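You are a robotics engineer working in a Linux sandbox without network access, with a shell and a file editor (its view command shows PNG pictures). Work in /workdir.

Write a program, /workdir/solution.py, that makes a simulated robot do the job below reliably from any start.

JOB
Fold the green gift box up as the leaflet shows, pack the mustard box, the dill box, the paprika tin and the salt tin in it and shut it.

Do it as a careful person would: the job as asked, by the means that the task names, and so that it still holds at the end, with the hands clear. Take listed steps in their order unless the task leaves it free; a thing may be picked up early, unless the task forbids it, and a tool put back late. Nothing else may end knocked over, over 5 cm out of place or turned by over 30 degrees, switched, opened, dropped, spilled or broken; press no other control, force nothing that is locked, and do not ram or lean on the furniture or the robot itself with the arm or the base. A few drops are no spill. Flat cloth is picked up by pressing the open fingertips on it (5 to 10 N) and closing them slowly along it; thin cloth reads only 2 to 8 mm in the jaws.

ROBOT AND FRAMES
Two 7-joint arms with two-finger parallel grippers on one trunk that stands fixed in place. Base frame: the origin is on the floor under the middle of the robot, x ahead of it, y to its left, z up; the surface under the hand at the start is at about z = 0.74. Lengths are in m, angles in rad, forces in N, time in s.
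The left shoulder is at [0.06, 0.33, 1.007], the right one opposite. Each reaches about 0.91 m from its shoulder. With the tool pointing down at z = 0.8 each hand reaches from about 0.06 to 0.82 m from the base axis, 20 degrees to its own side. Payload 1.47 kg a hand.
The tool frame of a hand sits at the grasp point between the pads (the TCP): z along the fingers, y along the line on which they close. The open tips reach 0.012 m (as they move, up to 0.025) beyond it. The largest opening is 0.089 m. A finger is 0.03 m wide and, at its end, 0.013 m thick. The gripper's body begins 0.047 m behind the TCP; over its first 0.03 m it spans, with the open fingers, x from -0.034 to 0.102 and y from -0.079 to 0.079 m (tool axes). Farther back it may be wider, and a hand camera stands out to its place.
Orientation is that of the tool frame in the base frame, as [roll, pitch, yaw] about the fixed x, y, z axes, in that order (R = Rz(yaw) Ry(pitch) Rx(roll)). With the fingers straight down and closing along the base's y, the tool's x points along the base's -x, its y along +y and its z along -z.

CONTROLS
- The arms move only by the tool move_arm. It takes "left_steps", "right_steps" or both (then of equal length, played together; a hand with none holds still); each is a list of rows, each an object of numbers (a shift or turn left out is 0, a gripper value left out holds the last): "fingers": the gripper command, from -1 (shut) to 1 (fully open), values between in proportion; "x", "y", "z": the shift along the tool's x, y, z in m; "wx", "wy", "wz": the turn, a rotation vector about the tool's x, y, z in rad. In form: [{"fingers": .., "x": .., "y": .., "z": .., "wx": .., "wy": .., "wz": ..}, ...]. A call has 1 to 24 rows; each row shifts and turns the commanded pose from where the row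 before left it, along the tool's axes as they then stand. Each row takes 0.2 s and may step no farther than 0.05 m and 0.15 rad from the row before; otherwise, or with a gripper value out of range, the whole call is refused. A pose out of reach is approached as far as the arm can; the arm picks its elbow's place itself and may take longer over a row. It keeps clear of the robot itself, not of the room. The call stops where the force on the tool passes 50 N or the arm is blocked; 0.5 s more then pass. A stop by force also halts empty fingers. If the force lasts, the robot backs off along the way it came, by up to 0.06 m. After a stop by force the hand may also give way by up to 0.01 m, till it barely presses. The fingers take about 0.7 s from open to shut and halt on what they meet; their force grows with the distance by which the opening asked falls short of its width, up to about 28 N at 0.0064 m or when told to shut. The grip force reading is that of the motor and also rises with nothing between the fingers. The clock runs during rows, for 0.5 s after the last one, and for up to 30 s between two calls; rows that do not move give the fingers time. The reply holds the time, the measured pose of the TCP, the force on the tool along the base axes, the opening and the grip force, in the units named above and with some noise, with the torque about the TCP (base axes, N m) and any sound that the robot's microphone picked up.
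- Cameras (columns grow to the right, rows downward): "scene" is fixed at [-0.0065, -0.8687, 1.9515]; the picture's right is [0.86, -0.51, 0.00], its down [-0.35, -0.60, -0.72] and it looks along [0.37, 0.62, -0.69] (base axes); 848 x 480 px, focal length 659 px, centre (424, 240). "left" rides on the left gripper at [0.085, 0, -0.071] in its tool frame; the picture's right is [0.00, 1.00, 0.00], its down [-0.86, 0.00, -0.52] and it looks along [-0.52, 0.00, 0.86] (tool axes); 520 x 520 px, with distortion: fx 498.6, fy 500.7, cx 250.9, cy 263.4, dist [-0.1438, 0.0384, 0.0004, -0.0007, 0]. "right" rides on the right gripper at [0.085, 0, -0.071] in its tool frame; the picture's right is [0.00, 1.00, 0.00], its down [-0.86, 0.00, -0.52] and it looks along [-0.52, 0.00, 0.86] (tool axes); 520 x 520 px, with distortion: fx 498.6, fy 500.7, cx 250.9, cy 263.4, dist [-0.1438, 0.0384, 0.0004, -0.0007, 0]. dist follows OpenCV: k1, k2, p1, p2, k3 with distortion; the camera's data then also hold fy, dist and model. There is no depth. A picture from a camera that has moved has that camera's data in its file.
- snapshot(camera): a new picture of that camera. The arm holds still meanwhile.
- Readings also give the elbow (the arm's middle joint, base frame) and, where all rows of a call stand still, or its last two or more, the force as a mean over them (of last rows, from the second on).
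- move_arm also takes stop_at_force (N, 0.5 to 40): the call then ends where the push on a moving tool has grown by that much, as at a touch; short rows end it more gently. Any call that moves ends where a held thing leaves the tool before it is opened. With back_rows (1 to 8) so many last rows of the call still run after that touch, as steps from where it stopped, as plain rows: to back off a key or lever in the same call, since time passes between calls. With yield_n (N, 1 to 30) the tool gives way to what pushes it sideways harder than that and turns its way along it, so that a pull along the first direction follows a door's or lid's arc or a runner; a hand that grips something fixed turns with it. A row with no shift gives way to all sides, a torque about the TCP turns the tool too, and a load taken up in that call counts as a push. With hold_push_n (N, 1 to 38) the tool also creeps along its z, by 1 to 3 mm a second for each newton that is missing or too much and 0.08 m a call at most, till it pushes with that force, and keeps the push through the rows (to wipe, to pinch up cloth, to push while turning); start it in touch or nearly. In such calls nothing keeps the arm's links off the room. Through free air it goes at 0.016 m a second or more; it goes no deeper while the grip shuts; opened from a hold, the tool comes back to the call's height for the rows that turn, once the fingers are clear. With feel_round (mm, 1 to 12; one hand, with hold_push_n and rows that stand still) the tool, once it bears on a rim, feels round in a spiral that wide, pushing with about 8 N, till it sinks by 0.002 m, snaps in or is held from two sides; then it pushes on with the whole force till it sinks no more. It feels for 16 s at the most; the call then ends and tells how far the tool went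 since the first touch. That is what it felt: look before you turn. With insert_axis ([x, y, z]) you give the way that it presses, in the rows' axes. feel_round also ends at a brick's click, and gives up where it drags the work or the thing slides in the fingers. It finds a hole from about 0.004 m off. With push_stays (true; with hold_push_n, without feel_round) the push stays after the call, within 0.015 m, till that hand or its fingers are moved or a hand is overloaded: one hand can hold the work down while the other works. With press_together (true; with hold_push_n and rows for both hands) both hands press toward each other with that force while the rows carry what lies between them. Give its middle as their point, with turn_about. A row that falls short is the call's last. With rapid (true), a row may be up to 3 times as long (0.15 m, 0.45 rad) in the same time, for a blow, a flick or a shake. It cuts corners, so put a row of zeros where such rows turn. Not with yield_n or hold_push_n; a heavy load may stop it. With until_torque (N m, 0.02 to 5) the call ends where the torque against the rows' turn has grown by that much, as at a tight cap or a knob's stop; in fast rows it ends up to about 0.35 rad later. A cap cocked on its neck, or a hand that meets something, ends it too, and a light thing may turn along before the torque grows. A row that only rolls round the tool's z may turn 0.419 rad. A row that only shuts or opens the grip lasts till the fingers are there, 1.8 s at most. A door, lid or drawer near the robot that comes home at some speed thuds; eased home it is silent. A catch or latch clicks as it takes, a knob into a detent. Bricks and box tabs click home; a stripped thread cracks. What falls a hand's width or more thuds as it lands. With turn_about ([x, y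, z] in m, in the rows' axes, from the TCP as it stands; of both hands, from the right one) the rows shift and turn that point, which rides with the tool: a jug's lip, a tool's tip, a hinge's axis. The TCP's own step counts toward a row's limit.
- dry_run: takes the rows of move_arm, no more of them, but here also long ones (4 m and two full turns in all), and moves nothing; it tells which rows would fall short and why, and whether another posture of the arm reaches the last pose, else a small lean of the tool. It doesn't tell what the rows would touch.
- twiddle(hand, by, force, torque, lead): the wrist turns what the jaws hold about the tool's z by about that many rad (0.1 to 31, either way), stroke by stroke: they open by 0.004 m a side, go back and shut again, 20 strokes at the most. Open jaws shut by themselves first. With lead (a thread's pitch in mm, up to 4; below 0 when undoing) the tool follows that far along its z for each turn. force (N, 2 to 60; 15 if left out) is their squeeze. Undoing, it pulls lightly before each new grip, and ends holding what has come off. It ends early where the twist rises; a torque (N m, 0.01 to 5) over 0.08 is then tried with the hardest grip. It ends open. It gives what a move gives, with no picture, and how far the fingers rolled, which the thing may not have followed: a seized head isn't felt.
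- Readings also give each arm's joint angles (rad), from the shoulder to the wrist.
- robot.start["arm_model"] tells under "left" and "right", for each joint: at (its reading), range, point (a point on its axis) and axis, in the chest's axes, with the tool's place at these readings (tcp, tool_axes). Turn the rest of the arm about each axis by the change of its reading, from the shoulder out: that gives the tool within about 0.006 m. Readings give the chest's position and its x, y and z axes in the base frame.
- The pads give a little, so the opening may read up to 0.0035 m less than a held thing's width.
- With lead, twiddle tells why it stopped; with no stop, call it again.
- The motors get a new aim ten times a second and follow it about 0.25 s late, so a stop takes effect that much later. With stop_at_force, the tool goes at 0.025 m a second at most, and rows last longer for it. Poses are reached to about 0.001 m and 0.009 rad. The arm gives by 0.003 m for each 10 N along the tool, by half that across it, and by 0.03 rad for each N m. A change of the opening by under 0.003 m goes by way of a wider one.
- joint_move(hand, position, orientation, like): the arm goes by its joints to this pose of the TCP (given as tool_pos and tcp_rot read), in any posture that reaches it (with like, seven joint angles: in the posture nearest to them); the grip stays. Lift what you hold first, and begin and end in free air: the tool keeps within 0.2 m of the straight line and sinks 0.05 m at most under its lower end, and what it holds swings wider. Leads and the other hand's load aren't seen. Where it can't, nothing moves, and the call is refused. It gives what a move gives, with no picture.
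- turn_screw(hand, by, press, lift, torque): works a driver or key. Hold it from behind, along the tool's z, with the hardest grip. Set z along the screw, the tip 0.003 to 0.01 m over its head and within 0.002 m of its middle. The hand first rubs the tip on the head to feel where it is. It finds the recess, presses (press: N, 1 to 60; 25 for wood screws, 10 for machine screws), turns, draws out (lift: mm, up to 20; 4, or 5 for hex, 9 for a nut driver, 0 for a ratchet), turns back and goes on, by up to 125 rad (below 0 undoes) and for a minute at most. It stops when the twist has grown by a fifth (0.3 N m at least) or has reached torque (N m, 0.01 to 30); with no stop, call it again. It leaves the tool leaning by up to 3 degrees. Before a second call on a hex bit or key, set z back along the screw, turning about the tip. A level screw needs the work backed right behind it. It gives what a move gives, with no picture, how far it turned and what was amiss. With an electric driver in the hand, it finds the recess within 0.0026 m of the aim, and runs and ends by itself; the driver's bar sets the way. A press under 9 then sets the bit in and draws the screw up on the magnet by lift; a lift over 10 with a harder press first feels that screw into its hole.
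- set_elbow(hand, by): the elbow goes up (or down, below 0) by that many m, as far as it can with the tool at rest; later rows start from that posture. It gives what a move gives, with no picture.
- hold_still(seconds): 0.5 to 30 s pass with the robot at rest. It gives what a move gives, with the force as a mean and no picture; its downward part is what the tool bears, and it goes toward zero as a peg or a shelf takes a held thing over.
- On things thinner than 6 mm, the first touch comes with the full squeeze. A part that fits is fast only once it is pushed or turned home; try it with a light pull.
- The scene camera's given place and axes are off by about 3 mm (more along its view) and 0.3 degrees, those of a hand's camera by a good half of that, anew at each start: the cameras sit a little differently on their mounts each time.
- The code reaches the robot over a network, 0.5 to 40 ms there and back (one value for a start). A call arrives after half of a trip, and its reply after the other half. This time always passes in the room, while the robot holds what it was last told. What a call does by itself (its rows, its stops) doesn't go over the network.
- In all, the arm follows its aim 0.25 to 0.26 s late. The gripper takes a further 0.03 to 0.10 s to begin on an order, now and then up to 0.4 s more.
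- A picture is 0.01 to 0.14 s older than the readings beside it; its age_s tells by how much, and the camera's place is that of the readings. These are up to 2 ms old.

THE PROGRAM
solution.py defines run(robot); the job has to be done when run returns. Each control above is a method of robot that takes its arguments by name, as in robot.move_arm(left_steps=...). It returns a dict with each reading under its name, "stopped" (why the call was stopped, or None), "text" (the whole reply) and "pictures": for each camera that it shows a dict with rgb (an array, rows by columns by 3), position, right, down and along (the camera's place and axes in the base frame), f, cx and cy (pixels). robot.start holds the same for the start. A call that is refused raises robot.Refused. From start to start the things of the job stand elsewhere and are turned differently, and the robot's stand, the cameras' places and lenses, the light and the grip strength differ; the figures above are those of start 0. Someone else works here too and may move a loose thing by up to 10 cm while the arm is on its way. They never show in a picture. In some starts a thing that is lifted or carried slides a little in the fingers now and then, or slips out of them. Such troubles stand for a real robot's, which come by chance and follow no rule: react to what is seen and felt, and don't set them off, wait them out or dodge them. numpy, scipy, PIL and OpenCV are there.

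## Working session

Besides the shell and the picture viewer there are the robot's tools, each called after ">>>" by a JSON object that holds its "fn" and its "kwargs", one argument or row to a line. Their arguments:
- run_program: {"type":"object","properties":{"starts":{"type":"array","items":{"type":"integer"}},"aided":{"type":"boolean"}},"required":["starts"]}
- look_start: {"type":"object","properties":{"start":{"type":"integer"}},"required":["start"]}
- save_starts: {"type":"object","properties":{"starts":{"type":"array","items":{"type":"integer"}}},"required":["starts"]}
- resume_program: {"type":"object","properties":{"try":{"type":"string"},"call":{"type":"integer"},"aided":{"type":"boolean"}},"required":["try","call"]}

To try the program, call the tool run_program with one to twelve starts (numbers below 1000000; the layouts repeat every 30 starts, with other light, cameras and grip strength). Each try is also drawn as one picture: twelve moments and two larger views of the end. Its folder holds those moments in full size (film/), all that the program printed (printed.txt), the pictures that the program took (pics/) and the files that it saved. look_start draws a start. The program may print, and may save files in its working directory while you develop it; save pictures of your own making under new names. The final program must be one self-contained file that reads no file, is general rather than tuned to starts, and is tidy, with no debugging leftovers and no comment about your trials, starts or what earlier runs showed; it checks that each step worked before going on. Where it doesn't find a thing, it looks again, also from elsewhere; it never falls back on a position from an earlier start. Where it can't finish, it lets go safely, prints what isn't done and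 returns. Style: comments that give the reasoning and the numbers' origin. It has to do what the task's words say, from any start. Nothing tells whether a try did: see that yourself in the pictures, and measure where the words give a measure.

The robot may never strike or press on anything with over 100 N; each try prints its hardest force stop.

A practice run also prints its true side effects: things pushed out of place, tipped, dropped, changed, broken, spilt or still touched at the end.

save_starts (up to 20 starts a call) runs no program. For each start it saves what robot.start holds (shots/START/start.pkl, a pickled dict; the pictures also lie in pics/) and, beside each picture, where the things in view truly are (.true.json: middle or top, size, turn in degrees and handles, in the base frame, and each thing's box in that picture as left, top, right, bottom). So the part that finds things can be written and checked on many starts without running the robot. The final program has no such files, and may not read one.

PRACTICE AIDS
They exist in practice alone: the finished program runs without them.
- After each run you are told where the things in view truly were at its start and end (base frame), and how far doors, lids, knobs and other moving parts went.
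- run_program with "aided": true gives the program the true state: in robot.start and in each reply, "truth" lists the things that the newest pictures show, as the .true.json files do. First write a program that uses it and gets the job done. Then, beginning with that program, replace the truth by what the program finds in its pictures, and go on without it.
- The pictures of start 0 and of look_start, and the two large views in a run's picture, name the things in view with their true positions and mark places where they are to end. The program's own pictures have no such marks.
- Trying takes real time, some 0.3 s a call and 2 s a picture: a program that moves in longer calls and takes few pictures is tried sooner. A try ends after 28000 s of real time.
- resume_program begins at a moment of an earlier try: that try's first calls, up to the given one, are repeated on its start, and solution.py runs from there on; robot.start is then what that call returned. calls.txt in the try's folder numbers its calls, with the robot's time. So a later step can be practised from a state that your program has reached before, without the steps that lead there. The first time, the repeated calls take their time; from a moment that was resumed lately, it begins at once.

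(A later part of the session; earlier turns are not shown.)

```bash
cd /workdir && cat src/b_arms.py
```

```text
# ---------------------------------------------------------------------------
# The arms: their reach, the room they take, and their moves.
# ---------------------------------------------------------------------------

class Chain:
    """The kinematics of one arm, from the model that the robot gives."""

    def __init__(self, model, chest, chest_axes):
        A = np.array(chest_axes, float).T
        self.zero = np.array(model["at"])
        self.limits = np.array(model["range"])
        self.points = 1000 * (np.array(model["point"]) @ A.T + chest)
        self.axes = np.array([unit(A @ a) for a in model["axis"]])
        self.tcp = 1000 * (A @ model["tcp"] + chest)
        self.R = Rotation.from_matrix(A @ np.array(model["tool_axes"]).T).as_matrix()
        self.shoulder = self.points[0]

    def forward(self, q):
        """The TCP's pose, and each joint's place and axis."""
        R, t = np.eye(3), np.zeros(3)
        points, joint_axes = np.zeros((7, 3)), np.zeros((7, 3))
        for i in range(7):
            points[i], joint_axes[i] = R @ self.points[i] + t, R @ self.axes[i]
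            Ri = cv2.Rodrigues(self.axes[i] * (q[i] - self.zero[i]))[0]
            R, t = R @ Ri, t + R @ (self.points[i] - Ri @ self.points[i])
        return Pose(R @ self.tcp + t, R @ self.R), points, joint_axes

    def near(self, pose, q):
        """Joint angles for the pose, found from q, with the elbow up; None if there are none."""
        q = np.array(q, float)
        for i in range(50):
            now, points, joint_axes = self.forward(q)
            miss = np.r_[(pose.p - now.p) / 1000, 0.3 * now.R @ turn_between(now.R, pose.R)]
            J = np.vstack([np.cross(joint_axes, now.p - points).T / 1000, 0.3 * joint_axes.T])
            inverse = J.T @ np.linalg.inv(J @ J.T + 1e-4 * np.eye(6))
            step = inverse @ miss
            if i < 35:      # the spare freedom goes to untwisting the upper arm, which lifts the elbow
                step -= 0.5 * q[2] * (np.eye(7) - inverse @ J)[:, 2]
            size = np.abs(step).max()
            if size < 2e-3:
                break
            q = np.clip(q + step * min(1, 0.4 / size), self.limits[:, 0] + 0.1, self.limits[:, 1] - 0.1)
        return q if np.linalg.norm(miss) < 1e-3 else None

    def strain(self, q):
        """Low for an easy posture: elbow up and bent, wrist away from its stops."""
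        return (2 * abs(q[2]) + 0.3 * abs(q[4]) + 0.1 * abs(q[6]) + 3 * max(0, abs(q[6]) - 2.4)
                + 3 * max(0, 0.95 - q[3]) + 2 * max(0, 0.3 - q[5]))

    def solve(self, pose):
        """The easiest posture for the pose, or None."""
        d = pose.p - 250 * pose.R[:, 2] - self.shoulder
        if np.linalg.norm(d) > 740:     # upper arm 293, forearm 351, wrist offset 76
            return None
        swing = math.atan2(d[1], d[0]) * self.axes[0][2]
        found = [self.near(pose, [swing, 0.2, 0, 1.8, 0, 1.2, roll]) for roll in (-1.6, 1.6)]
        return min((q for q in found if q is not None), key=self.strain, default=None)

    def follow(self, poses):
        """Postures along a path, or None if some part of it is out of reach."""
        postures = [self.solve(poses[0])]
        for pose in poses[1:]:
            if postures[-1] is not None:
                postures.append(self.near(pose, postures[-1]))
        return None if postures[-1] is None else postures

    def balls(self, q, opening):
        """Balls (x, y, z, radius) that fill out the hand, the wrist and the forearm."""
        pose, points, _ = self.forward(q)
        h, t = opening / 2, tip_length(opening)
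        hand = [(0, 0, -160, 48), (0, 0, -220, 52), (-40, 0, -98, 27), (88, 0, -85, 22), (60, 0, -105, 15)]
        for s in (-1, 1):
            hand += [(0, s * (h + 4), t - 12, 14), (0, s * (h + 8), t - 34, 16), (0, s * (h + 19), t - 54, 16),
                     (0, s * 68, -54, 14), (0, s * 64, -78, 18), (0, s * 24, -72, 27), (0, s * 16, -112, 38)]
        hand = np.array(hand, float)
        hand[:, :3] = hand[:, :3] @ pose.R.T + pose.p
        forearm = [[*(points[5] + k * (points[3] - points[5])), 55] for k in np.linspace(0, 1, 5)]
        return np.vstack([hand, forearm])


# A block is something to keep clear of: its middle, its axes and its half sizes.
Block = namedtuple("Block", "middle R half")


def card_blocks(box):
    blocks = []
    for name, (R, t) in box.frames().items():
        outline = np.array(PANELS[name].outline)
        low, high = np.r_[outline.min(0), 0], np.r_[outline.max(0), CARD]
        blocks.append(Block(R @ (low + high) / 2 + t, R, (high - low) / 2))
    return blocks


def gap_to_blocks(balls, blocks):
    middles, Rs, halves = (np.array(part) for part in zip(*blocks))
    local = np.einsum("bnj,bjk->bnk", balls[None, :, :3] - middles[:, None], Rs)
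    outside = np.maximum(np.abs(local) - halves[:, None], 0)
    return (np.linalg.norm(outside, axis=2) - balls[:, 3]).min()


def gap_between(balls, others):
    apart = np.linalg.norm(balls[:, None, :3] - others[None, :, :3], axis=2)
    return (apart - balls[:, 3:] - others[:, 3]).min()


class Arms:
    """Turns paths of poses into the robot's rows and keeps track of where the arms are aimed."""

    def __init__(self, robot):
        self.robot = robot
        self.reading = start = robot.start
        self.chains = {hand: Chain(start["arm_model"][hand], start["chest position"], start["chest axes"])
                       for hand in OTHER}
        self.aim = {hand: self.pose(hand) for hand in OTHER}
        self.unsure = set()     # hands whose aim the robot has moved by itself
        self.holding = {}       # the force with which a hand holds the work down

    def pose(self, hand):
        R = Rotation.from_euler("xyz", self.reading[hand + "_tcp_rot"]).as_matrix()
        return Pose(1000 * np.array(self.reading[hand + "_tool_pos"]), R)

    def opening(self, hand):
        return 1000 * self.reading[hand + "_opening"]

    def tip(self, hand):
        pose = self.pose(hand)
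        return pose.p + pose.R[:, 2] * tip_length(self.opening(hand))

    def force(self, hand):
        return np.array(self.reading.get(hand + "_mean force", self.reading[hand + "_ft_force"]))

    def joints(self, hand):
        return np.array(self.reading[hand + "_joint angles"])

    def balls(self, hand):
        return self.chains[hand].balls(self.joints(hand), self.opening(hand))

    def steps(self, hand, path, speed):
        """The path cut into poses a row apart: `speed` mm and 0.14 rad at most (the robot allows 0.15)."""
        last, steps = self.aim[hand], []
        for pose in path:
            angle = np.linalg.norm(turn_between(last.R, pose.R))
            n = max(1, math.ceil(np.linalg.norm(pose.p - last.p) / speed), math.ceil(angle / 0.14))
            steps += [between_poses(last, pose, k / n)._replace(opening=pose.opening) for k in range(1, n + 1)]
            last = pose
        return steps

    def send(self, hand, steps, **options):
        """One call of move_arm. Returns why it stopped, or None."""
        rows, last = [], self.aim[hand]
        self.holding.pop(hand, None)
        for pose in steps:
            values = np.r_[last.R.T @ (pose.p - last.p) / 1000, turn_between(last.R, pose.R)]
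            rows.append(dict(zip(("x", "y", "z", "wx", "wy", "wz"), values.tolist())))
            if pose.opening is not None:
                rows[-1]["fingers"] = float(np.clip(pose.opening / 44.5 - 1, -1, 1))
            last = pose
        self.reading = self.robot.move_arm(**{hand + "_steps": rows}, **options)
        stopped = self.reading["stopped"]
        # Rows count from the robot's own aim, which can't be read. A hand that bears no load shows
        # it to within its scatter of about 1 mm, so such readings are blended in.
        if stopped or hand in self.unsure:
            share = 1.0
        else:
            share = 0.4 if np.linalg.norm(self.force(hand)) < 1.5 else 0.0
        self.aim[hand] = between_poses(last, self.pose(hand), share)
        self.unsure.discard(hand)
        return stopped

    def move(self, hand, path, speed=45, holding=False):
        """Follows the path. Card that both fingers touched counts as a held thing, and the robot
        halts when it leaves them; unless something is meant to be held, the move then goes on."""
        steps = self.steps(hand, path, speed)
        while steps:
            stopped = self.send(hand, steps[:24])
            if not stopped:
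                steps = steps[24:]
            elif "held thing" in stopped and not holding or self.hold_again(OTHER[hand], stopped):
                row = re.search(r"row (\d+)", stopped)
                steps = self.steps(hand, steps[min(int(row.group(1)) if row else 24, 24, len(steps)) - 1:], speed)
            else:
                raise Failed(f"the {hand} hand was {stopped}")

    def hold_down(self, hand, newtons):
        self.push(hand, [self.aim[hand]] * 12, -UP, newtons, stay=True)
        self.holding[hand] = newtons

    def hold_again(self, hand, stopped):
        """A jolt on the hand that holds the work down ends its push; it is then taken up anew."""
        if hand not in self.holding or f"({hand} hand)" not in stopped:
            return False
        self.aim[hand] = self.pose(hand)
        self.hold_down(hand, 0.8 * self.holding[hand])
        return True

    def push(self, hand, path, direction, newtons, stay=False):
        """Follows a short path while pushing along a direction with a steady force."""
        aim = self.aim[hand]
        steps = self.steps(hand, path, 45)
        options = {"push_stays": True} if stay else {}
        stopped = self.send(hand, steps, hold_push_n=newtons, insert_axis=(aim.R.T @ direction).tolist(), **options)
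        if not stopped:
            # While it pushes, the arm is soft: its aim lies 1 mm deeper for each newton.
            now = self.pose(hand)
            self.aim[hand] = Pose(now.p + direction * max(0, -self.force(hand) @ direction), steps[-1].R)
            self.unsure.add(hand)
        return stopped

    def touch(self, hand, pose, newtons=2):
        """Creeps towards the pose; true if something was met on the way."""
        return bool(self.send(hand, self.steps(hand, [pose], 3)[:24], stop_at_force=newtons))

    def grip(self, hand, opening):
        """Sets the fingers and returns the opening at which they came to rest."""
        self.move(hand, [self.aim[hand]._replace(opening=opening)])
        return self.opening(hand)

    def wait(self, seconds):
        self.reading = self.robot.hold_still(seconds=seconds)

    def travel(self, hand, goal, blocks, posture=None, holding=False):
        """Goes through free air to the pose, clear of the blocks and of the other arm.

        The way is planned in joint angles, so that the wrist unwinds the right way round and
        the elbow stays up; it is then sent as rows."""
        chain, others = self.chains[hand], self.balls(OTHER[hand])
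        opening = max(self.opening(hand), goal.opening or 0)
        first, last = self.joints(hand), chain.solve(goal) if posture is None else posture
        if last is None:
            raise Failed(f"the {hand} hand cannot reach {goal.p.round()}")

        def between(q0, q1):
            n = math.ceil(max(np.abs(q1 - q0).max() / 0.05, 1))
            return [q0 + (q1 - q0) * k / n for k in range(1, n + 1)]

        def gap(q):
            balls = chain.balls(q, opening)
            return min(gap_to_blocks(balls, blocks), gap_between(balls, others) - 15)

        def drawn_back(q):
            """The posture itself, and ones with the hand drawn back, higher or nearer to the shoulder."""
            pose = chain.forward(q)[0]
            home = unit((chain.shoulder - pose.p) * [1, 1, 0])
            found = [chain.near(shifted(backed(pose, back), UP * up + home * nearer), q) for back, up, nearer
                     in ((70, 0, 0), (0, 90, 20), (0, 60, 120), (90, 90, 40), (0, 180, 60), (0, 260, 140))]
            return [q] + [v for v in found if v is not None]

        def length(way):
            return sum(np.abs(b - a).max() for a, b in zip(way, way[1:]))

        # The ends may lie closer to the work than the 25 mm wanted on the way.
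        ends = [(chain.forward(q)[0].p, gap(q) - 3) for q in (first, last)]

        def clear(q):
            p = chain.forward(q)[0].p
            return gap(q) >= min(25, *(least + 0.1 * np.linalg.norm(p - end) for end, least in ends))

        ways = sorted(([first, a, b, last] for a in drawn_back(first) for b in drawn_back(last)), key=length)
        for way in ways:
            postures = [q for a, b in zip(way, way[1:]) if a is not b for q in between(a, b)]
            if all(map(clear, postures)):
                break
        else:
            raise Failed(f"no free way for the {hand} hand to {goal.p.round()}")
        path = [chain.forward(q)[0]._replace(opening=goal.opening) for q in postures[:-1]]
        self.move(hand, thinned(self.aim[hand], path + [goal]), holding=holding)


def thinned(start, path):
    """Leaves out poses of a dense path as long as each row stays within the robot's limits."""
    kept = [start]
    for pose, following in zip(path, path[1:]):
        if (np.linalg.norm(following.p - kept[-1].p) > 45
                or np.linalg.norm(turn_between(kept[-1].R, following.R)) > 0.14):
            kept.append(pose)
    return kept[1:] + path[-1:]
```

```bash
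cd /workdir && cat src/c_vision.py
```

```text
# ---------------------------------------------------------------------------
# Seeing. A thing is found by its colour, and then measured by fitting the
# silhouette of its known shape to the pictures.
# ---------------------------------------------------------------------------

AGREED = 0.7        # a silhouette that fits agrees to 0.9 or more, a wrong one to about 0.3


def ramp(values, no, yes):
    """0 at `no` and beyond, 1 at `yes` and beyond."""
    return np.clip((values - no) / (yes - no), 0, 1)


def square(size):
    return np.ones((size, size), np.uint8)


def filled(shape, polygons):
    image = np.zeros(shape, np.uint8)
    for polygon in polygons:
        cv2.fillPoly(image, [np.round(16 * polygon).astype(np.int32)], 1, shift=4)
    return np.float32(image)


class Picture:
    """A picture without its lens distortion. Its colours are kept as logarithms of ratios,
    which shadows and the exposure leave alone."""

    def __init__(self, data, robot_balls, shift):
        self.R = np.array([data["right"], data["down"], data["along"]])
        self.place = 1000 * np.array(data["position"]) + shift @ self.R
        self.K = np.array([[data["f"], 0, data["cx"]], [0, data.get("fy", data["f"]), data["cy"]], [0, 0, 1]])
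        rgb = cv2.undistort(np.float32(data["rgb"]), self.K, np.array(data.get("dist", np.zeros(5)), float))
        self.rgb = cv2.GaussianBlur(rgb, (0, 0), 0.7)
        red, green, blue = cv2.split(np.log(self.rgb + 4))
        self.red_green, self.green_blue, self.light = red - green, green - blue, (red + green + blue) / 3
        self.seen = np.ones(red.shape, np.float32)      # 0 where the robot is in the way
        for ball in robot_balls:
            depth = (ball[:3] - self.place) @ self.R[2]
            if depth > 1.6 * ball[3]:
                middle = self.pixels(ball[:3]).round().astype(int).tolist()
                cv2.circle(self.seen, middle, round(1.5 * ball[3] * data["f"] / depth), 0, -1)

    def pixels(self, points):
        seen_from_here = (np.asarray(points) - self.place) @ self.R.T @ self.K.T
        return seen_from_here[..., :2] / np.maximum(seen_from_here[..., 2:], 5)

    def silhouette(self, faces):
        return filled(self.seen.shape, map(self.pixels, faces))


class Map:
    """A level plane from above: 1 where some picture shows the colour, -1 where none does,
    0 where nothing is seen. Unless told otherwise, it covers all that the arms can reach."""

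    def __init__(self, pictures, colour, z, middle=(620, 25), half=(380, 775), cell=3.0):
        self.cell = cell
        self.x, self.y = np.meshgrid(*(np.arange(m - h, m + h, cell) for m, h in zip(middle, half)))
        layers = []
        for picture in pictures:
            where = np.float32(picture.pixels(np.dstack([self.x, self.y, np.full(self.x.shape, z)])))
            image = np.where(picture.seen > 0, cv2.GaussianBlur(colour(picture), (0, 0), 1), np.float32("nan"))
            layers.append(cv2.remap(image, where, None, cv2.INTER_NEAREST, borderValue=math.nan))
        self.values = np.nan_to_num(2 * np.fmax.reduce(layers) - 1)

    def drawn(self, outlines, yaw, reach):
        """The outlines, turned by the yaw, as cells round the middle of a square of that reach."""
        half, fine = math.ceil(reach / self.cell), 3
        to_cells = turn(UP, yaw)[:2, :2].T * fine / self.cell
        size = 2 * half + 1
        image = filled((fine * size,) * 2, (outline[:, :2] @ to_cells + fine * half + 1 for outline in outlines))
        return cv2.resize(image, (size, size), interpolation=cv2.INTER_AREA)

    def weighed(self, weights):
        return cv2.filter2D(self.values, -1, weights, borderType=cv2.BORDER_CONSTANT)

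    def best(self, scores_at, yaws):
        """The best score, and its place (x, y, yaw)."""
        found = []
        for yaw in yaws:
            scores = scores_at(yaw)
            cell = scores.argmax()
            found.append((scores.flat[cell], vec(self.x.flat[cell], self.y.flat[cell], yaw)))
        return max(found, key=lambda item: item[0])

    def search(self, outlines, yaws):
        """The place at which a shape covers most of the colour and has least of it round about."""
        reach = max(np.linalg.norm(outline[:, :2], axis=1).max() for outline in outlines) + 5 * self.cell

        def scores_at(yaw):
            shape = self.drawn(outlines, yaw, reach)
            return self.weighed(2 * shape - cv2.dilate(shape, square(9)))

        return self.best(scores_at, yaws)[1]


class Fit:
    """Fits a shape to pictures. `faces(values, picture)` gives its faces for the values that are sought."""

    def __init__(self, pictures, colour, faces):
        self.views = [(picture, colour(picture)) for picture in pictures]
        self.faces = faces

    def misfit(self, values, blur):
        """Where silhouette and colour differ, blurred over that many pixels. Its square is an area in pixels."""
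        parts = []
        for picture, colour in self.views:
            differing = (picture.silhouette(self.faces(values, picture)) - colour) * picture.seen
            small = cv2.resize(differing, None, fx=1 / blur, fy=1 / blur, interpolation=cv2.INTER_AREA)
            parts.append(blur * cv2.GaussianBlur(small, (0, 0), 1).ravel())
        return np.concatenate(parts)

    def wrong_area(self, values):
        return float(np.square(self.misfit(values, 4)).sum())

    def refine(self, guess, steps, blurs):
        """Gauss-Newton from coarse to fine. A value's step moves its edge by about a pixel.
        A faint pull towards the guess keeps those values in place that the pictures don't show."""
        values, pull = np.array(guess, float), 0.02
        for blur in blurs:
            moves = np.diag(steps) * blur / 2
            for _ in range(6):
                J = np.array([self.misfit(values + move, blur) - self.misfit(values - move, blur) for move in moves]) / blur
                change = np.linalg.solve(J @ J.T + (pull + 2 / blur) * np.eye(len(values)),
                                         -J @ self.misfit(values, blur) - pull * (values - guess) / steps)
                values += np.clip(change, -3 * blur, 3 * blur) * steps
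                if np.abs(change).max() < 0.1 * blur:
                    break
        return values

    def agreement(self, values):
        """1 if all along the outline the colour is inside and not outside, 0 if the two don't differ."""
        good, length = 0.0, 0.0
        for picture, colour in self.views:
            shape = cv2.morphologyEx(picture.silhouette(self.faces(values, picture)), cv2.MORPH_CLOSE, square(7))
            inside = cv2.erode(shape, square(7)) - cv2.erode(shape, square(11))
            outside = cv2.dilate(shape, square(11)) - cv2.dilate(shape, square(7))
            good += ((inside * (colour > 0.5) + outside * (colour < 0.5)) * picture.seen).sum()
            length += ((inside + outside) * picture.seen).sum()
        return 2 * good / length - 1 if length > 400 else 0.0


# The card.

def card_colour(picture):
    """Red against green is about -0.4 on the card, 0 on grey things and 0.3 on the wood."""
    card = np.float32((picture.red_green < -0.13) & (picture.green_blue > -0.04))
    # A threshold moves a blurred edge towards its darker side. Along the outline, the card's share
    # of each pixel is therefore taken from where the pixel lies between its neighbours.
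    near = cv2.getStructuringElement(cv2.MORPH_ELLIPSE, (9, 9))
    green = picture.rgb[..., 1] - picture.rgb[..., 0]
    share = (green - cv2.erode(green, near)) / (cv2.morphologyEx(green, cv2.MORPH_GRADIENT, near) + 1e-3)
    return np.where(cv2.morphologyEx(card, cv2.MORPH_GRADIENT, near) > 0, ramp(share, 0.2, 0.8), card)


def card_faces(box, eye):
    """The side of each panel that is turned to the eye. The cut edges are brown and don't count."""
    faces = []
    for name, (R, t) in box.frames().items():
        outline = np.array(PANELS[name].outline)
        w = CARD if (eye - t) @ R[:, 2] > CARD / 2 else 0.0
        faces.append(np.c_[outline, np.full(len(outline), w)] @ R.T + t)
    return faces


PLACE_STEPS = [0.8, 0.8, 0.3]       # mm, mm, degrees: about a pixel each, seen from 0.4 m


def box_fit(pictures, box, creases=()):
    """The fit of the box's place and of these creases, the values to begin with, and the box for given values."""
    def box_of(values):
        return box.at(*values[:3]).folded(dict(zip(creases, values[3:])))

    fit = Fit(pictures, card_colour, lambda values, picture: card_faces(box_of(values), picture.place))
    return fit, vec(box.x, box.y, box.yaw, *(box.folds.get(name, 0.0) for name in creases)), box_of


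def measure_box(pictures, box, creases=()):
    """The box as the pictures show it, if it is roughly where it is thought to be; else None."""
    fit, values, box_of = box_fit(pictures, box)
    fit, values, box_of = box_fit(pictures, box_of(fit.refine(values, PLACE_STEPS, (16, 8))), creases)
    # A crease may be far from where it is thought to be; another angle has to fit clearly better.
    for i in range(3, len(values)):
        others = [np.r_[values[:i], angle, values[i + 1:]] for angle in range(-50, 111, 10)]
        others = [other for other in others if min(f[:, 2].min() for f in card_faces(box_of(other), UP)) > TABLE - 3]
        best = min(others, key=fit.wrong_area, default=values)
        if fit.wrong_area(best) < fit.wrong_area(values) - 250:
            values = best
    values = fit.refine(values, PLACE_STEPS + [0.6] * len(creases), (8, 4, 2))
    return box_of(values) if fit.agreement(values) > AGREED else None


def search_box(pictures, box, yaws, creases=()):
    """The box wherever the pictures show it, or None."""
    place = Map(pictures, card_colour, TABLE + CARD).search(card_faces(box.at(0, 0, 0), 2000 * UP), yaws)
    return measure_box(pictures, box.at(*place), creases)


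def calibrated(pictures, cameras, box):
    """The flat blank, and how far each camera is from its given place (along its own axes).

    That error is about 2 mm and turns with the hand, so views with different headings show it."""
    def faces(values, picture):
        shift = values[3:].reshape(-1, 3)[list(OTHER).index(cameras[pictures.index(picture)])]
        return [face - shift @ picture.R for face in card_faces(box.at(*values[:3]), picture.place)]

    fit = Fit(pictures, card_colour, faces)
    values = fit.refine(np.r_[box.x, box.y, box.yaw, np.zeros(6)], PLACE_STEPS + [0.8, 0.8, 2.0] * 2, (8, 4, 2))
    if fit.agreement(values) < AGREED or np.abs(values[3:].reshape(-1, 3)[:, :2]).max() > 7:
        return None     # the blank was moved between the pictures
    return box.at(*values[:3]), dict(zip(OTHER, values[3:].reshape(-1, 3)))


# The table and the tray.

def wood_colour(picture):
    """Red against blue is 0.65 or more on the wood, and 0.4 at most on the tray and the floor."""
    return ramp(picture.red_green + picture.green_blue, 0.45, 0.62) * ramp(picture.green_blue - picture.red_green, 0.45, 0.3)


def table_edge(pictures):
    """The x of the table's front edge. Card may jut out over it and tells nothing."""
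    wood, card = Map(pictures, wood_colour, TABLE), Map(pictures, card_colour, TABLE)
    wood_beyond = np.cumsum((wood.values * (card.values < 0)).sum(axis=0)[::-1])
    return wood.x[0, ::-1][wood_beyond.argmax()]


def rectangle(length, width):
    return np.array([(-1, -1), (1, -1), (1, 1), (-1, 1)]) * (length / 2, width / 2)


TRAY_SIZE = (270.0, 170.0, 12.0)
TRAY_FLOOR = 4.0


def search_tray(pictures, near):
    """The tray's place: the rectangle round the spices that is not wood."""
    view = Map(pictures, lambda picture: 1 - wood_colour(picture), TABLE + TRAY_SIZE[2], near, (200, 200))
    return view.search([rectangle(*TRAY_SIZE[:2])], range(0, 180, 3))


# The spices. Each is 18 mm high and has a white label in the middle of its coloured top.
# The ramps reach from a white thing to the colour; glare leaves about half of that.

def mustard_colour(picture):
    return ramp(picture.green_blue - picture.red_green, 0.1, 0.5) * (picture.red_green > 0)


def dill_colour(picture):
    return ramp(picture.green_blue, 0.1, -0.3)


def paprika_colour(picture):
    return ramp(picture.red_green - picture.green_blue, 0.0, 0.5)


def salt_colour(picture):
    grey = ramp(np.abs(picture.red_green) + np.abs(picture.green_blue), 0.6, 0.4)
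    return grey * ramp(np.float32(np.percentile(picture.light, 97)) - picture.light, 0.3, 1.3)


Spice = namedtuple("Spice", "colour outline label width round")
SPICE_HEIGHT = 18.0
SPICE_BOX = rectangle(66, 42), rectangle(56, 16), 42.0, False
SPICE_TIN = np.array([(23 * cos(a), 23 * sin(a)) for a in range(0, 360, 15)]), rectangle(29, 11), 46.0, True
SPICES = {"mustard box": Spice(mustard_colour, *SPICE_BOX), "dill box": Spice(dill_colour, *SPICE_BOX),
          "paprika tin": Spice(paprika_colour, *SPICE_TIN), "salt tin": Spice(salt_colour, *SPICE_TIN)}


def search_spice(picture, spice, top, near, reach):
    """The place (x, y, yaw) of a spice whose top is at this height, within reach of a spot; or None.

    The top must have more of the colour than both its label and its surroundings."""
    view = Map([picture], spice.colour, top, near[:2], (reach + 45,) * 2, 1.5)

    def scores_at(yaw):
        label, face, wider = (view.drawn([outline], yaw, 55) for outline in (spice.label, spice.outline, 1.35 * spice.outline))
        on_label, on_face, round_about = (view.weighed(part / part.sum()) for part in (label, face - label, wider - face))
        return np.sqrt(np.maximum(on_face - on_label, 0) * np.maximum(on_face - round_about, 0))

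    score, place = view.best(scores_at, range(0, 180, 15))
    score, place = view.best(scores_at, np.arange(-8, 9, 2) + place[2])
    return place if score > 0.7 else None     # a spice scores 0.9 to 1.6, other things 0.5 at most
```

```bash
cd /workdir && cat src/d_steps.py
```

```text
# ---------------------------------------------------------------------------
# The steps of the job.
# ---------------------------------------------------------------------------

U, V = vec(1, 0, 0), vec(0, 1, 0)
SET = 0.59          # a crease keeps this share of the angle that it is held at ...
DWELL = 6.0         # ... once it has been held for this many seconds
PAD = 7.5           # thickness of a fingertip
FACE = 15.0         # half the width of a finger
SPICE_HEIGHT = 18.0


def on_arc(radius, angle, outside=0.0):
    """(away from the box, up) from a crease, for a point of its flap, `outside` mm off the middle layer."""
    return radius * cos(angle) + outside * sin(angle), CARD / 2 + radius * sin(angle) - outside * cos(angle)


def holder_pose(box, u, v, towards, lean, camera=1):
    """Shut fingers standing on the floor with their lowest edge at (u, v), the wrist leaning away."""
    towards = unit([*towards, 0])
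    return box.pose((u, v, CARD), leaning(towards, lean), camera * towards, 0, (camera * FACE, 0))


class Flap:
    """Poses of fingers that work on a flap of the floor from outside, with their flat side."""

    def __init__(self, box, outwards, length, opening=0, along=0.0, camera=1):
        self.box, self.outwards, self.length, self.opening, self.camera = box, outwards, length, opening, camera
        self.crease = outwards * [HALF_U, HALF_V, 0] + along * np.cross(UP, outwards)
        self.inwards = box.R @ -outwards

    def finger(self, out, w, lean=0):
        """The fingers' leading edge `out` mm from the crease and w mm above the table."""
        return self.box.pose(self.crease + out * self.outwards + w * UP, leaning(self.outwards, lean),
                             -self.camera * self.outwards, self.opening, (self.camera * FACE, 0))

    def on(self, radius, angle, lean=0):
        return self.finger(*on_arc(radius, angle, CARD / 2), lean)


def lid_grip(box, wall, lid, camera, opening, u=0):
    """The fingers over the tuck flap and on to the lid, for these slopes of back wall and lid."""
    out, w = on_arc(WALL, wall)
    along = vec(0, cos(lid), sin(lid))
    R = box.R @ axes(-along, camera * U)
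    # The gripper's body begins 47 mm behind the TCP; it stays 4 mm off the tuck's edge.
    return Pose(box.to_base(vec(u, HALF_V + out, w) + along * (LID + TUCK - 43)), R, opening)


def wall_grip(box, camera, opening):
    return box.pose((0, -HALF_V, 30), -UP, camera * U, 0)._replace(opening=opening)


def ear_pose(box, side, end, u, inside, opening):
    """The hand comes from the side, its fingers astride the plane of the front (end -1) or back wall
    (end 1); the inner finger's pad is `inside` mm within that plane."""
    v = end * (HALF_V - inside + opening / 2)
    return box.pose((side * u, v, 22), leaning(side * U, 62), UP, opening)


def roll_pose(box, side, u, w, lean, opening):
    """The fingers astride a side wall, with the edge of the inner finger's pad at (u, w)."""
    across = side * U * cos(lean) - UP * sin(lean)
    return box.pose(vec(side * u, -22, w) + across * opening / 2, leaning(side * U, lean), V, opening)


def thing_grip(middle, heading, lean, width, opening):
    """The fingers astride a spice with the camera towards `heading`, their lowest corner 5 mm above
    its foot. They lean about the line on which they close, so the pads lie flat all the same."""
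    x = vec(cos(heading), sin(heading), 0)
    R = axes(leaning(-x, lean), x)
    tip = middle + UP * (5 - SPICE_HEIGHT / 2 + FACE * abs(sin(lean)))
    return Pose(tip - R[:, 2] * tip_length(width), R, opening)


def on_lid(slope, along, inside=0.0, tuck=None):
    """A point `along` the lid from its hinge or, with the tuck flap's angle, along that from its crease."""
    point = vec(0, HALF_V, CARD / 2 + WALL)
    if tuck is not None:
        point, slope = on_lid(slope, LID), slope + tuck
    return point + along * vec(0, cos(slope), sin(slope)) + inside * vec(0, -sin(slope), cos(slope))


def wing_pose(box, side, slope, past, inside, opening):
    """The hand comes from the side, its fingers astride the lid's plane and its tips `past` mm beyond the
    wing's crease; the inner finger's pad is `inside` mm before that plane."""
    along = vec(0, cos(slope), sin(slope))
    point = on_lid(slope, 66, inside - opening / 2) + side * U * (WING_U + past)
    return box.pose(point, -side * U * cos(15) - along * sin(15), -along, opening)


def lid_straddle(box, point, lean, opening, camera, finger):
    """The fingers close along v and lean to the front; the edge of the front (-1) or back (1) pad is at the point."""
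    across = V * cos(lean) + UP * sin(lean)
    return box.pose(point - finger * across * opening / 2, leaning(-V, lean), camera * U, opening)


def carried(box, places, pose_at):
    """The path of a hand that slides the box through the places (x, y, yaw), and the box after it."""
    path = []
    for place in places:
        start = vec(box.x, box.y, box.yaw)
        n = math.ceil(max(abs(place[2] - start[2]) / 6, np.linalg.norm(place[:2] - start[:2]) / 20, 1))
        path += [pose_at(box.at(*(start + (place - start) * k / n))) for k in range(1, n + 1)]
        box = box.at(*place)
    return path, box


class Job:
    def __init__(self, robot):
        self.arms = Arms(robot)
        self.box = None
        self.room = []

    def blocks(self):
        return card_blocks(self.box) + self.room

    def fold(self, name, angle):
        self.box = self.box.folded({name: angle})

    def reach(self, hand, pose, back=50, posture=None):
        """Travels to a place behind the pose and comes up to it along the fingers."""
        self.arms.travel(hand, backed(pose, back), self.blocks(), posture)
        self.arms.move(hand, [pose], 25)

    def withdraw(self, hand, by=70):
        self.arms.move(hand, [backed(self.arms.aim[hand], by)])

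    def park(self, hand):
        side = 1 if hand == "left" else -1
        self.arms.travel(hand, Pose(vec(400, 400 * side, 1030), axes(-UP, U)), self.blocks())

    def hold_down(self, hand, pose, newtons):
        self.reach(hand, shifted(pose, 2 * UP))
        self.arms.hold_down(hand, newtons)
        self.note("held", hand)

    def press_down_to(self, hand, goal, newtons):
        """The arm gives by up to 1 mm a newton: aims lower till the hand is at the goal's height."""
        arms = self.arms
        for _ in range(12):
            short = arms.pose(hand).p[2] - goal.p[2]
            if short < 2:
                break
            spare = newtons - arms.force(hand)[2]
            lower = shifted(arms.aim[hand], -UP * np.clip(0.5 * spare, 0, min(short, 4)))
            arms.move(hand, [lower] * 3)
            self.note("deeper", hand)

    def find_edge(self, hand, flap, newtons, twist=0):
        """Sets the fingertips on the table beside the flap's 3 mm edge and pushes on that edge."""
        arms = self.arms
        above, below = (swung(flap.finger(flap.length + 8, w), np.zeros(3), UP, twist) for w in (5, -6))
        arms.move(hand, [above], 15)
        arms.touch(hand, below)
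        self.note("table", hand)
        arms.push(hand, [arms.aim[hand]] * 7, flap.inwards, newtons)
        self.note("edge", hand)

    def lift_edge(self, hand, flap, angles, newtons):
        """Takes the edge along its arc by friction, pushing it towards the crease all the while."""
        arms = self.arms

        def spoke(a):
            return flap.length * (UP * sin(a) - flap.inwards * cos(a))

        for a0, a1 in zip(angles, angles[1:]):
            path = [shifted(arms.aim[hand], spoke(a) - spoke(a0)) for a in np.linspace(a0, a1, 5)[1:]]
            arms.push(hand, path, -unit(spoke((a0 + a1) / 2)), newtons)
            self.note("arc", hand)

    def get_under(self, hand, flap, newtons):
        """Gets the fingers under a flap that lies flat on the table.

        Friction lifts its edge, but a fingertip never gets lower on that edge than where it began.
        So one finger lifts the edge while the other stays low and then takes it over."""
        arms, twist = self.arms, 5
        self.find_edge(hand, flap, newtons, twist)
        corner, tip = flap.opening / 2 + PAD, tip_length(flap.opening)
        first, second = vec(FACE, corner, tip), vec(FACE, -corner, tip - 13)
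        tilt = math.degrees(math.asin(13 / (2 * corner)))

        def push(path, tag):
            arms.push(hand, path, flap.inwards, newtons)
            self.note(tag, hand)

        push([shifted(swung(arms.aim[hand], first, -flap.inwards, tilt * k / 4), 4 * k * UP) for k in range(1, 5)], "tilt")
        square = swung(arms.aim[hand], first, UP, -twist)
        twisted = swung(square, second, UP, -twist)
        push([square, twisted, twisted] + [swung(twisted, second, flap.inwards, tilt * k / 3) for k in range(1, 4)], "over")
        square = swung(arms.aim[hand], second, UP, twist)
        push([shifted(swung(square, second, np.cross(flap.inwards, UP), lean), lift * UP)
              for lift, lean in ((0, 0), (5, 8), (9, 16), (12, 24), (15, 32), (18, 40))], "lean")
        arms.move(hand, [flap.finger(flap.length - 18, 28, 48), flap.finger(flap.length - 30, 31, 55)], 6)
        self.note("under", hand)

    def raise_front(self, worker, along, camera, holder, holding):
        arms = self.arms
        flap = Flap(self.box, -V, WALL, 0, along, camera)
        self.reach(worker, flap.finger(WALL + 6, 12))
        self.hold_down(holder, holding, 30)
        self.find_edge(worker, flap, 12)
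        self.lift_edge(worker, flap, (0, 12, 28), 12)
        arms.move(worker, [flap.finger(WALL + 3, 24), flap.finger(WALL + 4, 2)], 10)
        arms.push(worker, [arms.aim[worker]] * 5, flap.inwards, 8)
        self.note("edge2", worker)
        self.lift_edge(worker, flap, (14, 30, 46), 8)
        arms.move(worker, [flap.finger(25, 36), flap.finger(0, 46)], 8)
        self.note("90", worker)
        arms.move(worker, [flap.on(50, a) for a in (105, 120, 135)], 8)
        self.note("135", worker)
        arms.move(worker, [flap.finger(-52, 38), flap.finger(-62, 28)], 6)
        self.press_down_to(worker, flap.finger(-62, FW), 22)
        arms.wait(DWELL)
        self.note("149", worker)
        arms.move(worker, [flap.finger(-62, 50), flap.finger(-56, 70), flap.finger(-30, 110)], 12)
        self.fold("front", 87)
        self.note("rest", worker)

    def carry(self, hand, camera, places):
        arms = self.arms
        self.reach(hand, wall_grip(self.box, camera, 45), 60)
        self.note("grip %.1f" % arms.grip(hand, 0), hand)
        path, self.box = carried(self.box, places, lambda box: wall_grip(box, camera, 0))
        arms.move(hand, path, holding=True)
        arms.grip(hand, 45)
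        self.withdraw(hand)
        self.note("carried", hand)

    def raise_back(self):
        arms, box = self.arms, self.box
        flap = Flap(box, V, TUCK_V - HALF_V, 46)
        self.reach("left", flap.finger(flap.length + 8, 12))
        self.hold_down("right", holder_pose(box, 0, -5, (0, -1), 25), 20)
        self.get_under("left", flap, 4)
        arms.move("left", [flap.on(195, a, 55) for a in range(15, 96, 10)], 25)
        self.note("top", "left")
        arms.move("left", [flap.on(200, a, 55) for a in (80, 65, 50, 38)] + [flap.on(260, 38, 55)], 35)
        self.fold("back", 43)
        self.note("rest", "left")
        self.withdraw("right", 100)
        self.park("right")

    def crease_back(self, camera, places):
        arms, box = self.arms, self.box
        slope = box.folds["back"]
        self.reach("left", lid_grip(box, slope, slope, camera, 70), 70)
        self.note("grip %.1f" % arms.grip("left", 0), "left")
        arms.move("left", [lid_grip(box, a, a, camera, 0) for a in (65, 78, 90)], 20, holding=True)
        self.note("upright", "left")
        path, box = carried(box, places, lambda box: lid_grip(box, 90, 90, camera, 0))
        arms.move("left", path, holding=True)
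        self.box = box
        self.note("carried", "left")
        def walk(way):
            arms.move("left", [shifted(lid_grip(box, wall, lid, camera, 0), box.R @ -V * ahead) for wall, lid, ahead in way], 15)
            self.note("walk", "left")

        walk(((102, 108, 12), (115, 122, 20), (125, 130, 24), (133, 128, 26)))
        walk(((141, 115, 26), (150, 102, 26), (158, 95, 26)))
        box = box.at(*box.to_base(-26 * V)[:2], box.yaw)
        self.press_down_to("left", shifted(lid_grip(box, BW, 95, camera, 0), -4 * UP), 32)
        arms.wait(DWELL)
        self.note("top", "left")
        walk(((148, 95, 0), (135, 95, 0), (120, 90, 0), (105, 82, 0), (94, 72, 0)))
        self.note("back", "left")
        arms.grip("left", 89)
        self.withdraw("left")
        self.box = box.folded({"back": 87, "lid": -28})
        self.note("rest", "left")

    def hold_floor(self, side):
        """Holds the box down from the half of the floor that is farther from this side."""
        hand = "left" if side > 0 else "right"
        self.hold_down(hand, holder_pose(self.box, -50 * side, -12, (-side, -1), 20, -1), 22)

    def fold_ears(self, side):
        arms, hand = self.arms, "right" if side > 0 else "left"
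        for end, wall in ((-1, "front"), (1, "back")):
            def pose(u, inside, opening=38):
                return ear_pose(self.box, side, end, u, inside, opening)

            if end < 0:
                self.reach(hand, pose(124, -58), 45)
            else:
                arms.move(hand, [backed(pose(124, -58), 45), pose(124, -58)], 30)
            arms.move(hand, [pose(124, -42), pose(132, -28), pose(138, -12), pose(138, 10), pose(128, 24), pose(112, 30)], 8)
            self.note("ear 75", hand)
            arms.move(hand, [pose(95, 30), pose(70, 28), pose(70, 23, 29), pose(70, 17.5, 19)], 8)
            arms.wait(2.5)
            self.note("ear 153", hand)
            arms.move(hand, [pose(112, 17.5, 19)], 12)
            self.note("ear rest", hand)
            arms.move(hand, [pose(115, -25, 19), pose(85, -25, 19), pose(85, -12, 19)], 15)
            arms.move(hand, [pose(85, -6, 19)] * 3, 3)
            self.note("nudge", hand)
            arms.move(hand, [pose(85, -20, 19), backed(pose(124, -20, 19), 45)], 20)
            self.fold((wall + " ear", side), 85)
            self.note("nudged", hand)

    def raise_side(self, side):
        arms, hand = self.arms, "right" if side > 0 else "left"
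        flap = Flap(self.box, side * U, FLAP_U - HALF_U + 3, 46)
        self.reach(hand, flap.finger(flap.length + 8, 12))
        self.get_under(hand, flap, 5)
        arms.move(hand, [flap.on(100, a, 55) for a in (25, 38, 50, 62, 74, 85, 94)], 12)
        self.note("top", hand)
        arms.move(hand, [flap.on(100, a, 55) for a in (75, 55, 38)] + [flap.on(160, 38, 55)], 25)
        self.fold(("outer", side), 50)
        self.note("rest", hand)

    def roll_side(self, side):
        arms, hand = self.arms, "right" if side > 0 else "left"

        def pose(u, w, lean=20, opening=56):
            return roll_pose(self.box, side, u, w, lean, opening)

        self.reach(hand, pose(215, 78), 60)
        arms.move(hand, [pose(160, 85), pose(108, 88), pose(72, 92), pose(54, 80), pose(48, 65, 20, 62)], 10)
        self.note("over", hand)
        way = [(48, 58, 17, 59), (49, 51, 14, 55), (52, 43, 10, 51), (57, 35, 7, 46), (63, 29, 3, 40), (70, 24, 0, 33),
               (76, 22, -1, 27), (82, 23, -2, 21), (86, 25, -2, 16), (90, 27, -2, 11)]
        poses = [pose(*place) for place in way + way[-1:]]
        # The fingers answer a row sooner than the arm does.
        poses = [p._replace(opening=q.opening) for p, q in zip(poses, poses[:1] + poses)]
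        arms.move(hand, poses[:6], 15)
        self.note("down", hand); self.snap(hand)
        arms.move(hand, poses[6:], 15)
        self.note("in", hand); self.snap(hand)
        arms.grip(hand, 0)
        self.note("pinch", hand)
        arms.move(hand, [shifted(arms.aim[hand], -8 * UP)], 3)
        self.note("seat", hand); self.snap(hand)
        arms.grip(hand, 50)
        self.note("open", hand)
        self.withdraw(hand, 100)
        self.box = self.box.folded({("outer", side): 90, ("strip", side): 90, ("inner", side): 90})
        self.note("rolled", hand); self.snap(hand)

    def seat_side(self, side):
        arms, hand = self.arms, "right" if side > 0 else "left"

        def pose(w):
            return self.box.pose((side * 93, 0, w), -UP, V, 0)

        self.reach(hand, pose(72))
        for newtons in (12,):
            arms.push(hand, [arms.aim[hand]] * 8, -UP, newtons)
            self.note("press", hand)
        self.withdraw(hand)
        self.note("pressed", hand)

    def pack(self, middle, headings, width, slot):
        arms, box, hand = self.arms, self.box, "right"
        chain = arms.chains[hand]
        goal = box.to_base(slot)

        def cost(pose):
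            q = chain.solve(pose)
            return math.inf if q is None else chain.strain(q)

        best = None
        for lean in (0, 10, -10, 20, -20):
            to = box.yaw + (90 if lean >= 15 else -90)
            for heading in headings:
                pick, place = thing_grip(middle, heading, lean, width, width + 18), thing_grip(goal, to, lean, width, 0)
                total = cost(pick) + cost(place) + 0.03 * abs(lean)
                if best is None or total < best[0]:
                    best = total, heading, to, lean
        _, heading, to, lean = best
        self.reach(hand, thing_grip(middle, heading, lean, width, width + 18), 45)
        self.note("grip %.1f h%.0f l%.0f" % (arms.grip(hand, 0), heading, lean), hand)
        arms.move(hand, [shifted(arms.aim[hand], 40 * UP)], 20, holding=True)
        arms.travel(hand, thing_grip(box.to_base((*slot[:2], 92)), to, lean, width, 0), self.blocks(), holding=True)
        arms.move(hand, [thing_grip(goal + 5 * UP, to, lean, width, 0)], 20, holding=True)
        self.note("over", hand)
        arms.touch(hand, thing_grip(goal - 6 * UP, to, lean, width, 0))
        self.note("down", hand)
        arms.grip(hand, width + 6)
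        arms.move(hand, [shifted(arms.aim[hand], 20 * UP), shifted(arms.aim[hand], 85 * UP)], 20)
        self.note("packed", hand)

    def fold_wing(self, side):
        """Ends with wing and lid pinched together, so that this hand now holds the lid."""
        arms, hand = self.arms, "right" if side > 0 else "left"

        def pose(past, inside, opening=38):
            return wing_pose(self.box, side, 90, past, inside, opening)

        self.reach(hand, pose(38, -22), 40)
        arms.move(hand, [pose(38, 10), pose(30, 24), pose(15, 30)], 8)
        self.note("wing 75", hand)
        arms.move(hand, [pose(0, 30), pose(-25, 28), pose(-25, 23, 29), pose(-25, 17.5, 19), pose(-25, 9.5, 11)], 8)
        self.note("wing 160", hand)
        arms.move(hand, [pose(-25, 5, 7)._replace(opening=0)] * 2)
        self.note("wing pinched", hand)

    def leave_lid(self, side, slope):
        arms, hand = self.arms, "right" if side > 0 else "left"
        arms.move(hand, [wing_pose(self.box, side, slope, -25, inside, opening)
                         for inside, opening in ((16, 20), (32, 42), (48, 66), (62, 89))], 20)
        self.note("opened", hand)
        self.withdraw(hand, 110)
        self.note("left lid", hand)

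    def bend_lid_flaps(self):
        arms, box = self.arms, self.box
        slope = box.folds["back"] + box.folds["lid"]
        self.reach("right", wing_pose(box, 1, slope, -12, 30, 60), 75)
        self.note("grip %.1f" % arms.grip("right", 0), "right")
        arms.move("right", [wing_pose(box, 1, a, -12, 0, 0) for a in np.linspace(slope, 90, 5)], 15, holding=True)
        self.fold("lid", 0)
        self.note("upright", "right")
        self.fold_wing(-1)
        self.fold(("wing", -1), 172)
        arms.grip("right", 38)
        self.withdraw("right", 85)
        self.fold_wing(1)
        self.fold(("wing", 1), 172)
        self.leave_lid(-1, 90)
        self.fold(("wing", -1), 100)

        def finger(tuck, lean, off=0):
            return box.pose(on_lid(90, 42, -CARD / 2 - off, tuck) - 15 * U, leaning(-V, lean), V, 0, (-FACE, 0))

        self.reach("left", finger(0, 0, 12))
        arms.move("left", [finger(a, max(0, a - 70) * 0.7) for a in range(0, 111, 10)], 10)
        arms.wait(4)
        self.note("tuck", "left")
        arms.move("left", [finger(a, max(0, a - 70) * 0.7) for a in (90, 70, 50, 35)], 20)
        self.fold("tuck", 60)
        self.withdraw("left", 90)
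        self.park("left")
        arms.move("right", [wing_pose(box, 1, a, -25, 5, 7)._replace(opening=0) for a in range(90, 131, 10)], 15, holding=True)
        arms.wait(4)
        self.note("forward", "right")
        arms.move("right", [wing_pose(box, 1, a, -25, 5, 7)._replace(opening=0) for a in (120, 110, 103)], 15, holding=True)
        self.note("back", "right")
        self.leave_lid(1, 103)
        self.box = self.box.folded({("wing", 1): 100, "lid": 13})

    def shut_lid(self):
        arms, box = self.arms, self.box
        slope, tuck = box.folds["back"] + box.folds["lid"], box.folds["tuck"]
        towards = U * cos(25) + V * sin(25)
        stop = box.pose((0, HALF_V + 2, 40), leaning(towards, 45), np.cross(UP, towards), 0, (-FACE, 0))
        self.reach("right", shifted(stop, box.R @ V * 8))
        arms.move("right", [stop])
        self.note("stop", "right")

        def pose(slope, tuck, lean, off=0):
            return lid_straddle(box, on_lid(slope, 30, -CARD / 2 - off, tuck), lean, 56, -1, -1)

        self.reach("left", pose(slope, tuck, 0, 12))
        for way in (((slope + 3, tuck + 3, 0), (120, 78, 0), (128, 87, 4), (135, 97, 8)), ((141, 107, 14), (146, 116, 20), (150, 120, 25)),
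                    ((154, 118, 25), (158, 113, 25))):
            arms.move("left", [pose(*place) for place in way], 7)
            self.note("closing", "left"); self.snap("right")
        way = ((158, 22, 56), (159, 14, 68), (160, 6, 80), (163, 0, 89), (169, 0, 89), (175, 0, 89))
        arms.move("left", [lid_straddle(box, on_lid(a, 62, -CARD / 2), lean, opening, -1, 1) for a, lean, opening in way], 8)
        self.note("pressed", "left")
        arms.touch("left", lid_straddle(box, on_lid(184, 62, -CARD / 2), 0, 89, -1, 1), 6)
        self.note("flush", "left")
        self.withdraw("left", 80)
        self.note("shut", "left")
        arms.move("right", [shifted(backed(stop, 60), box.R @ V * 15)])
        self.fold("lid", 90)
```

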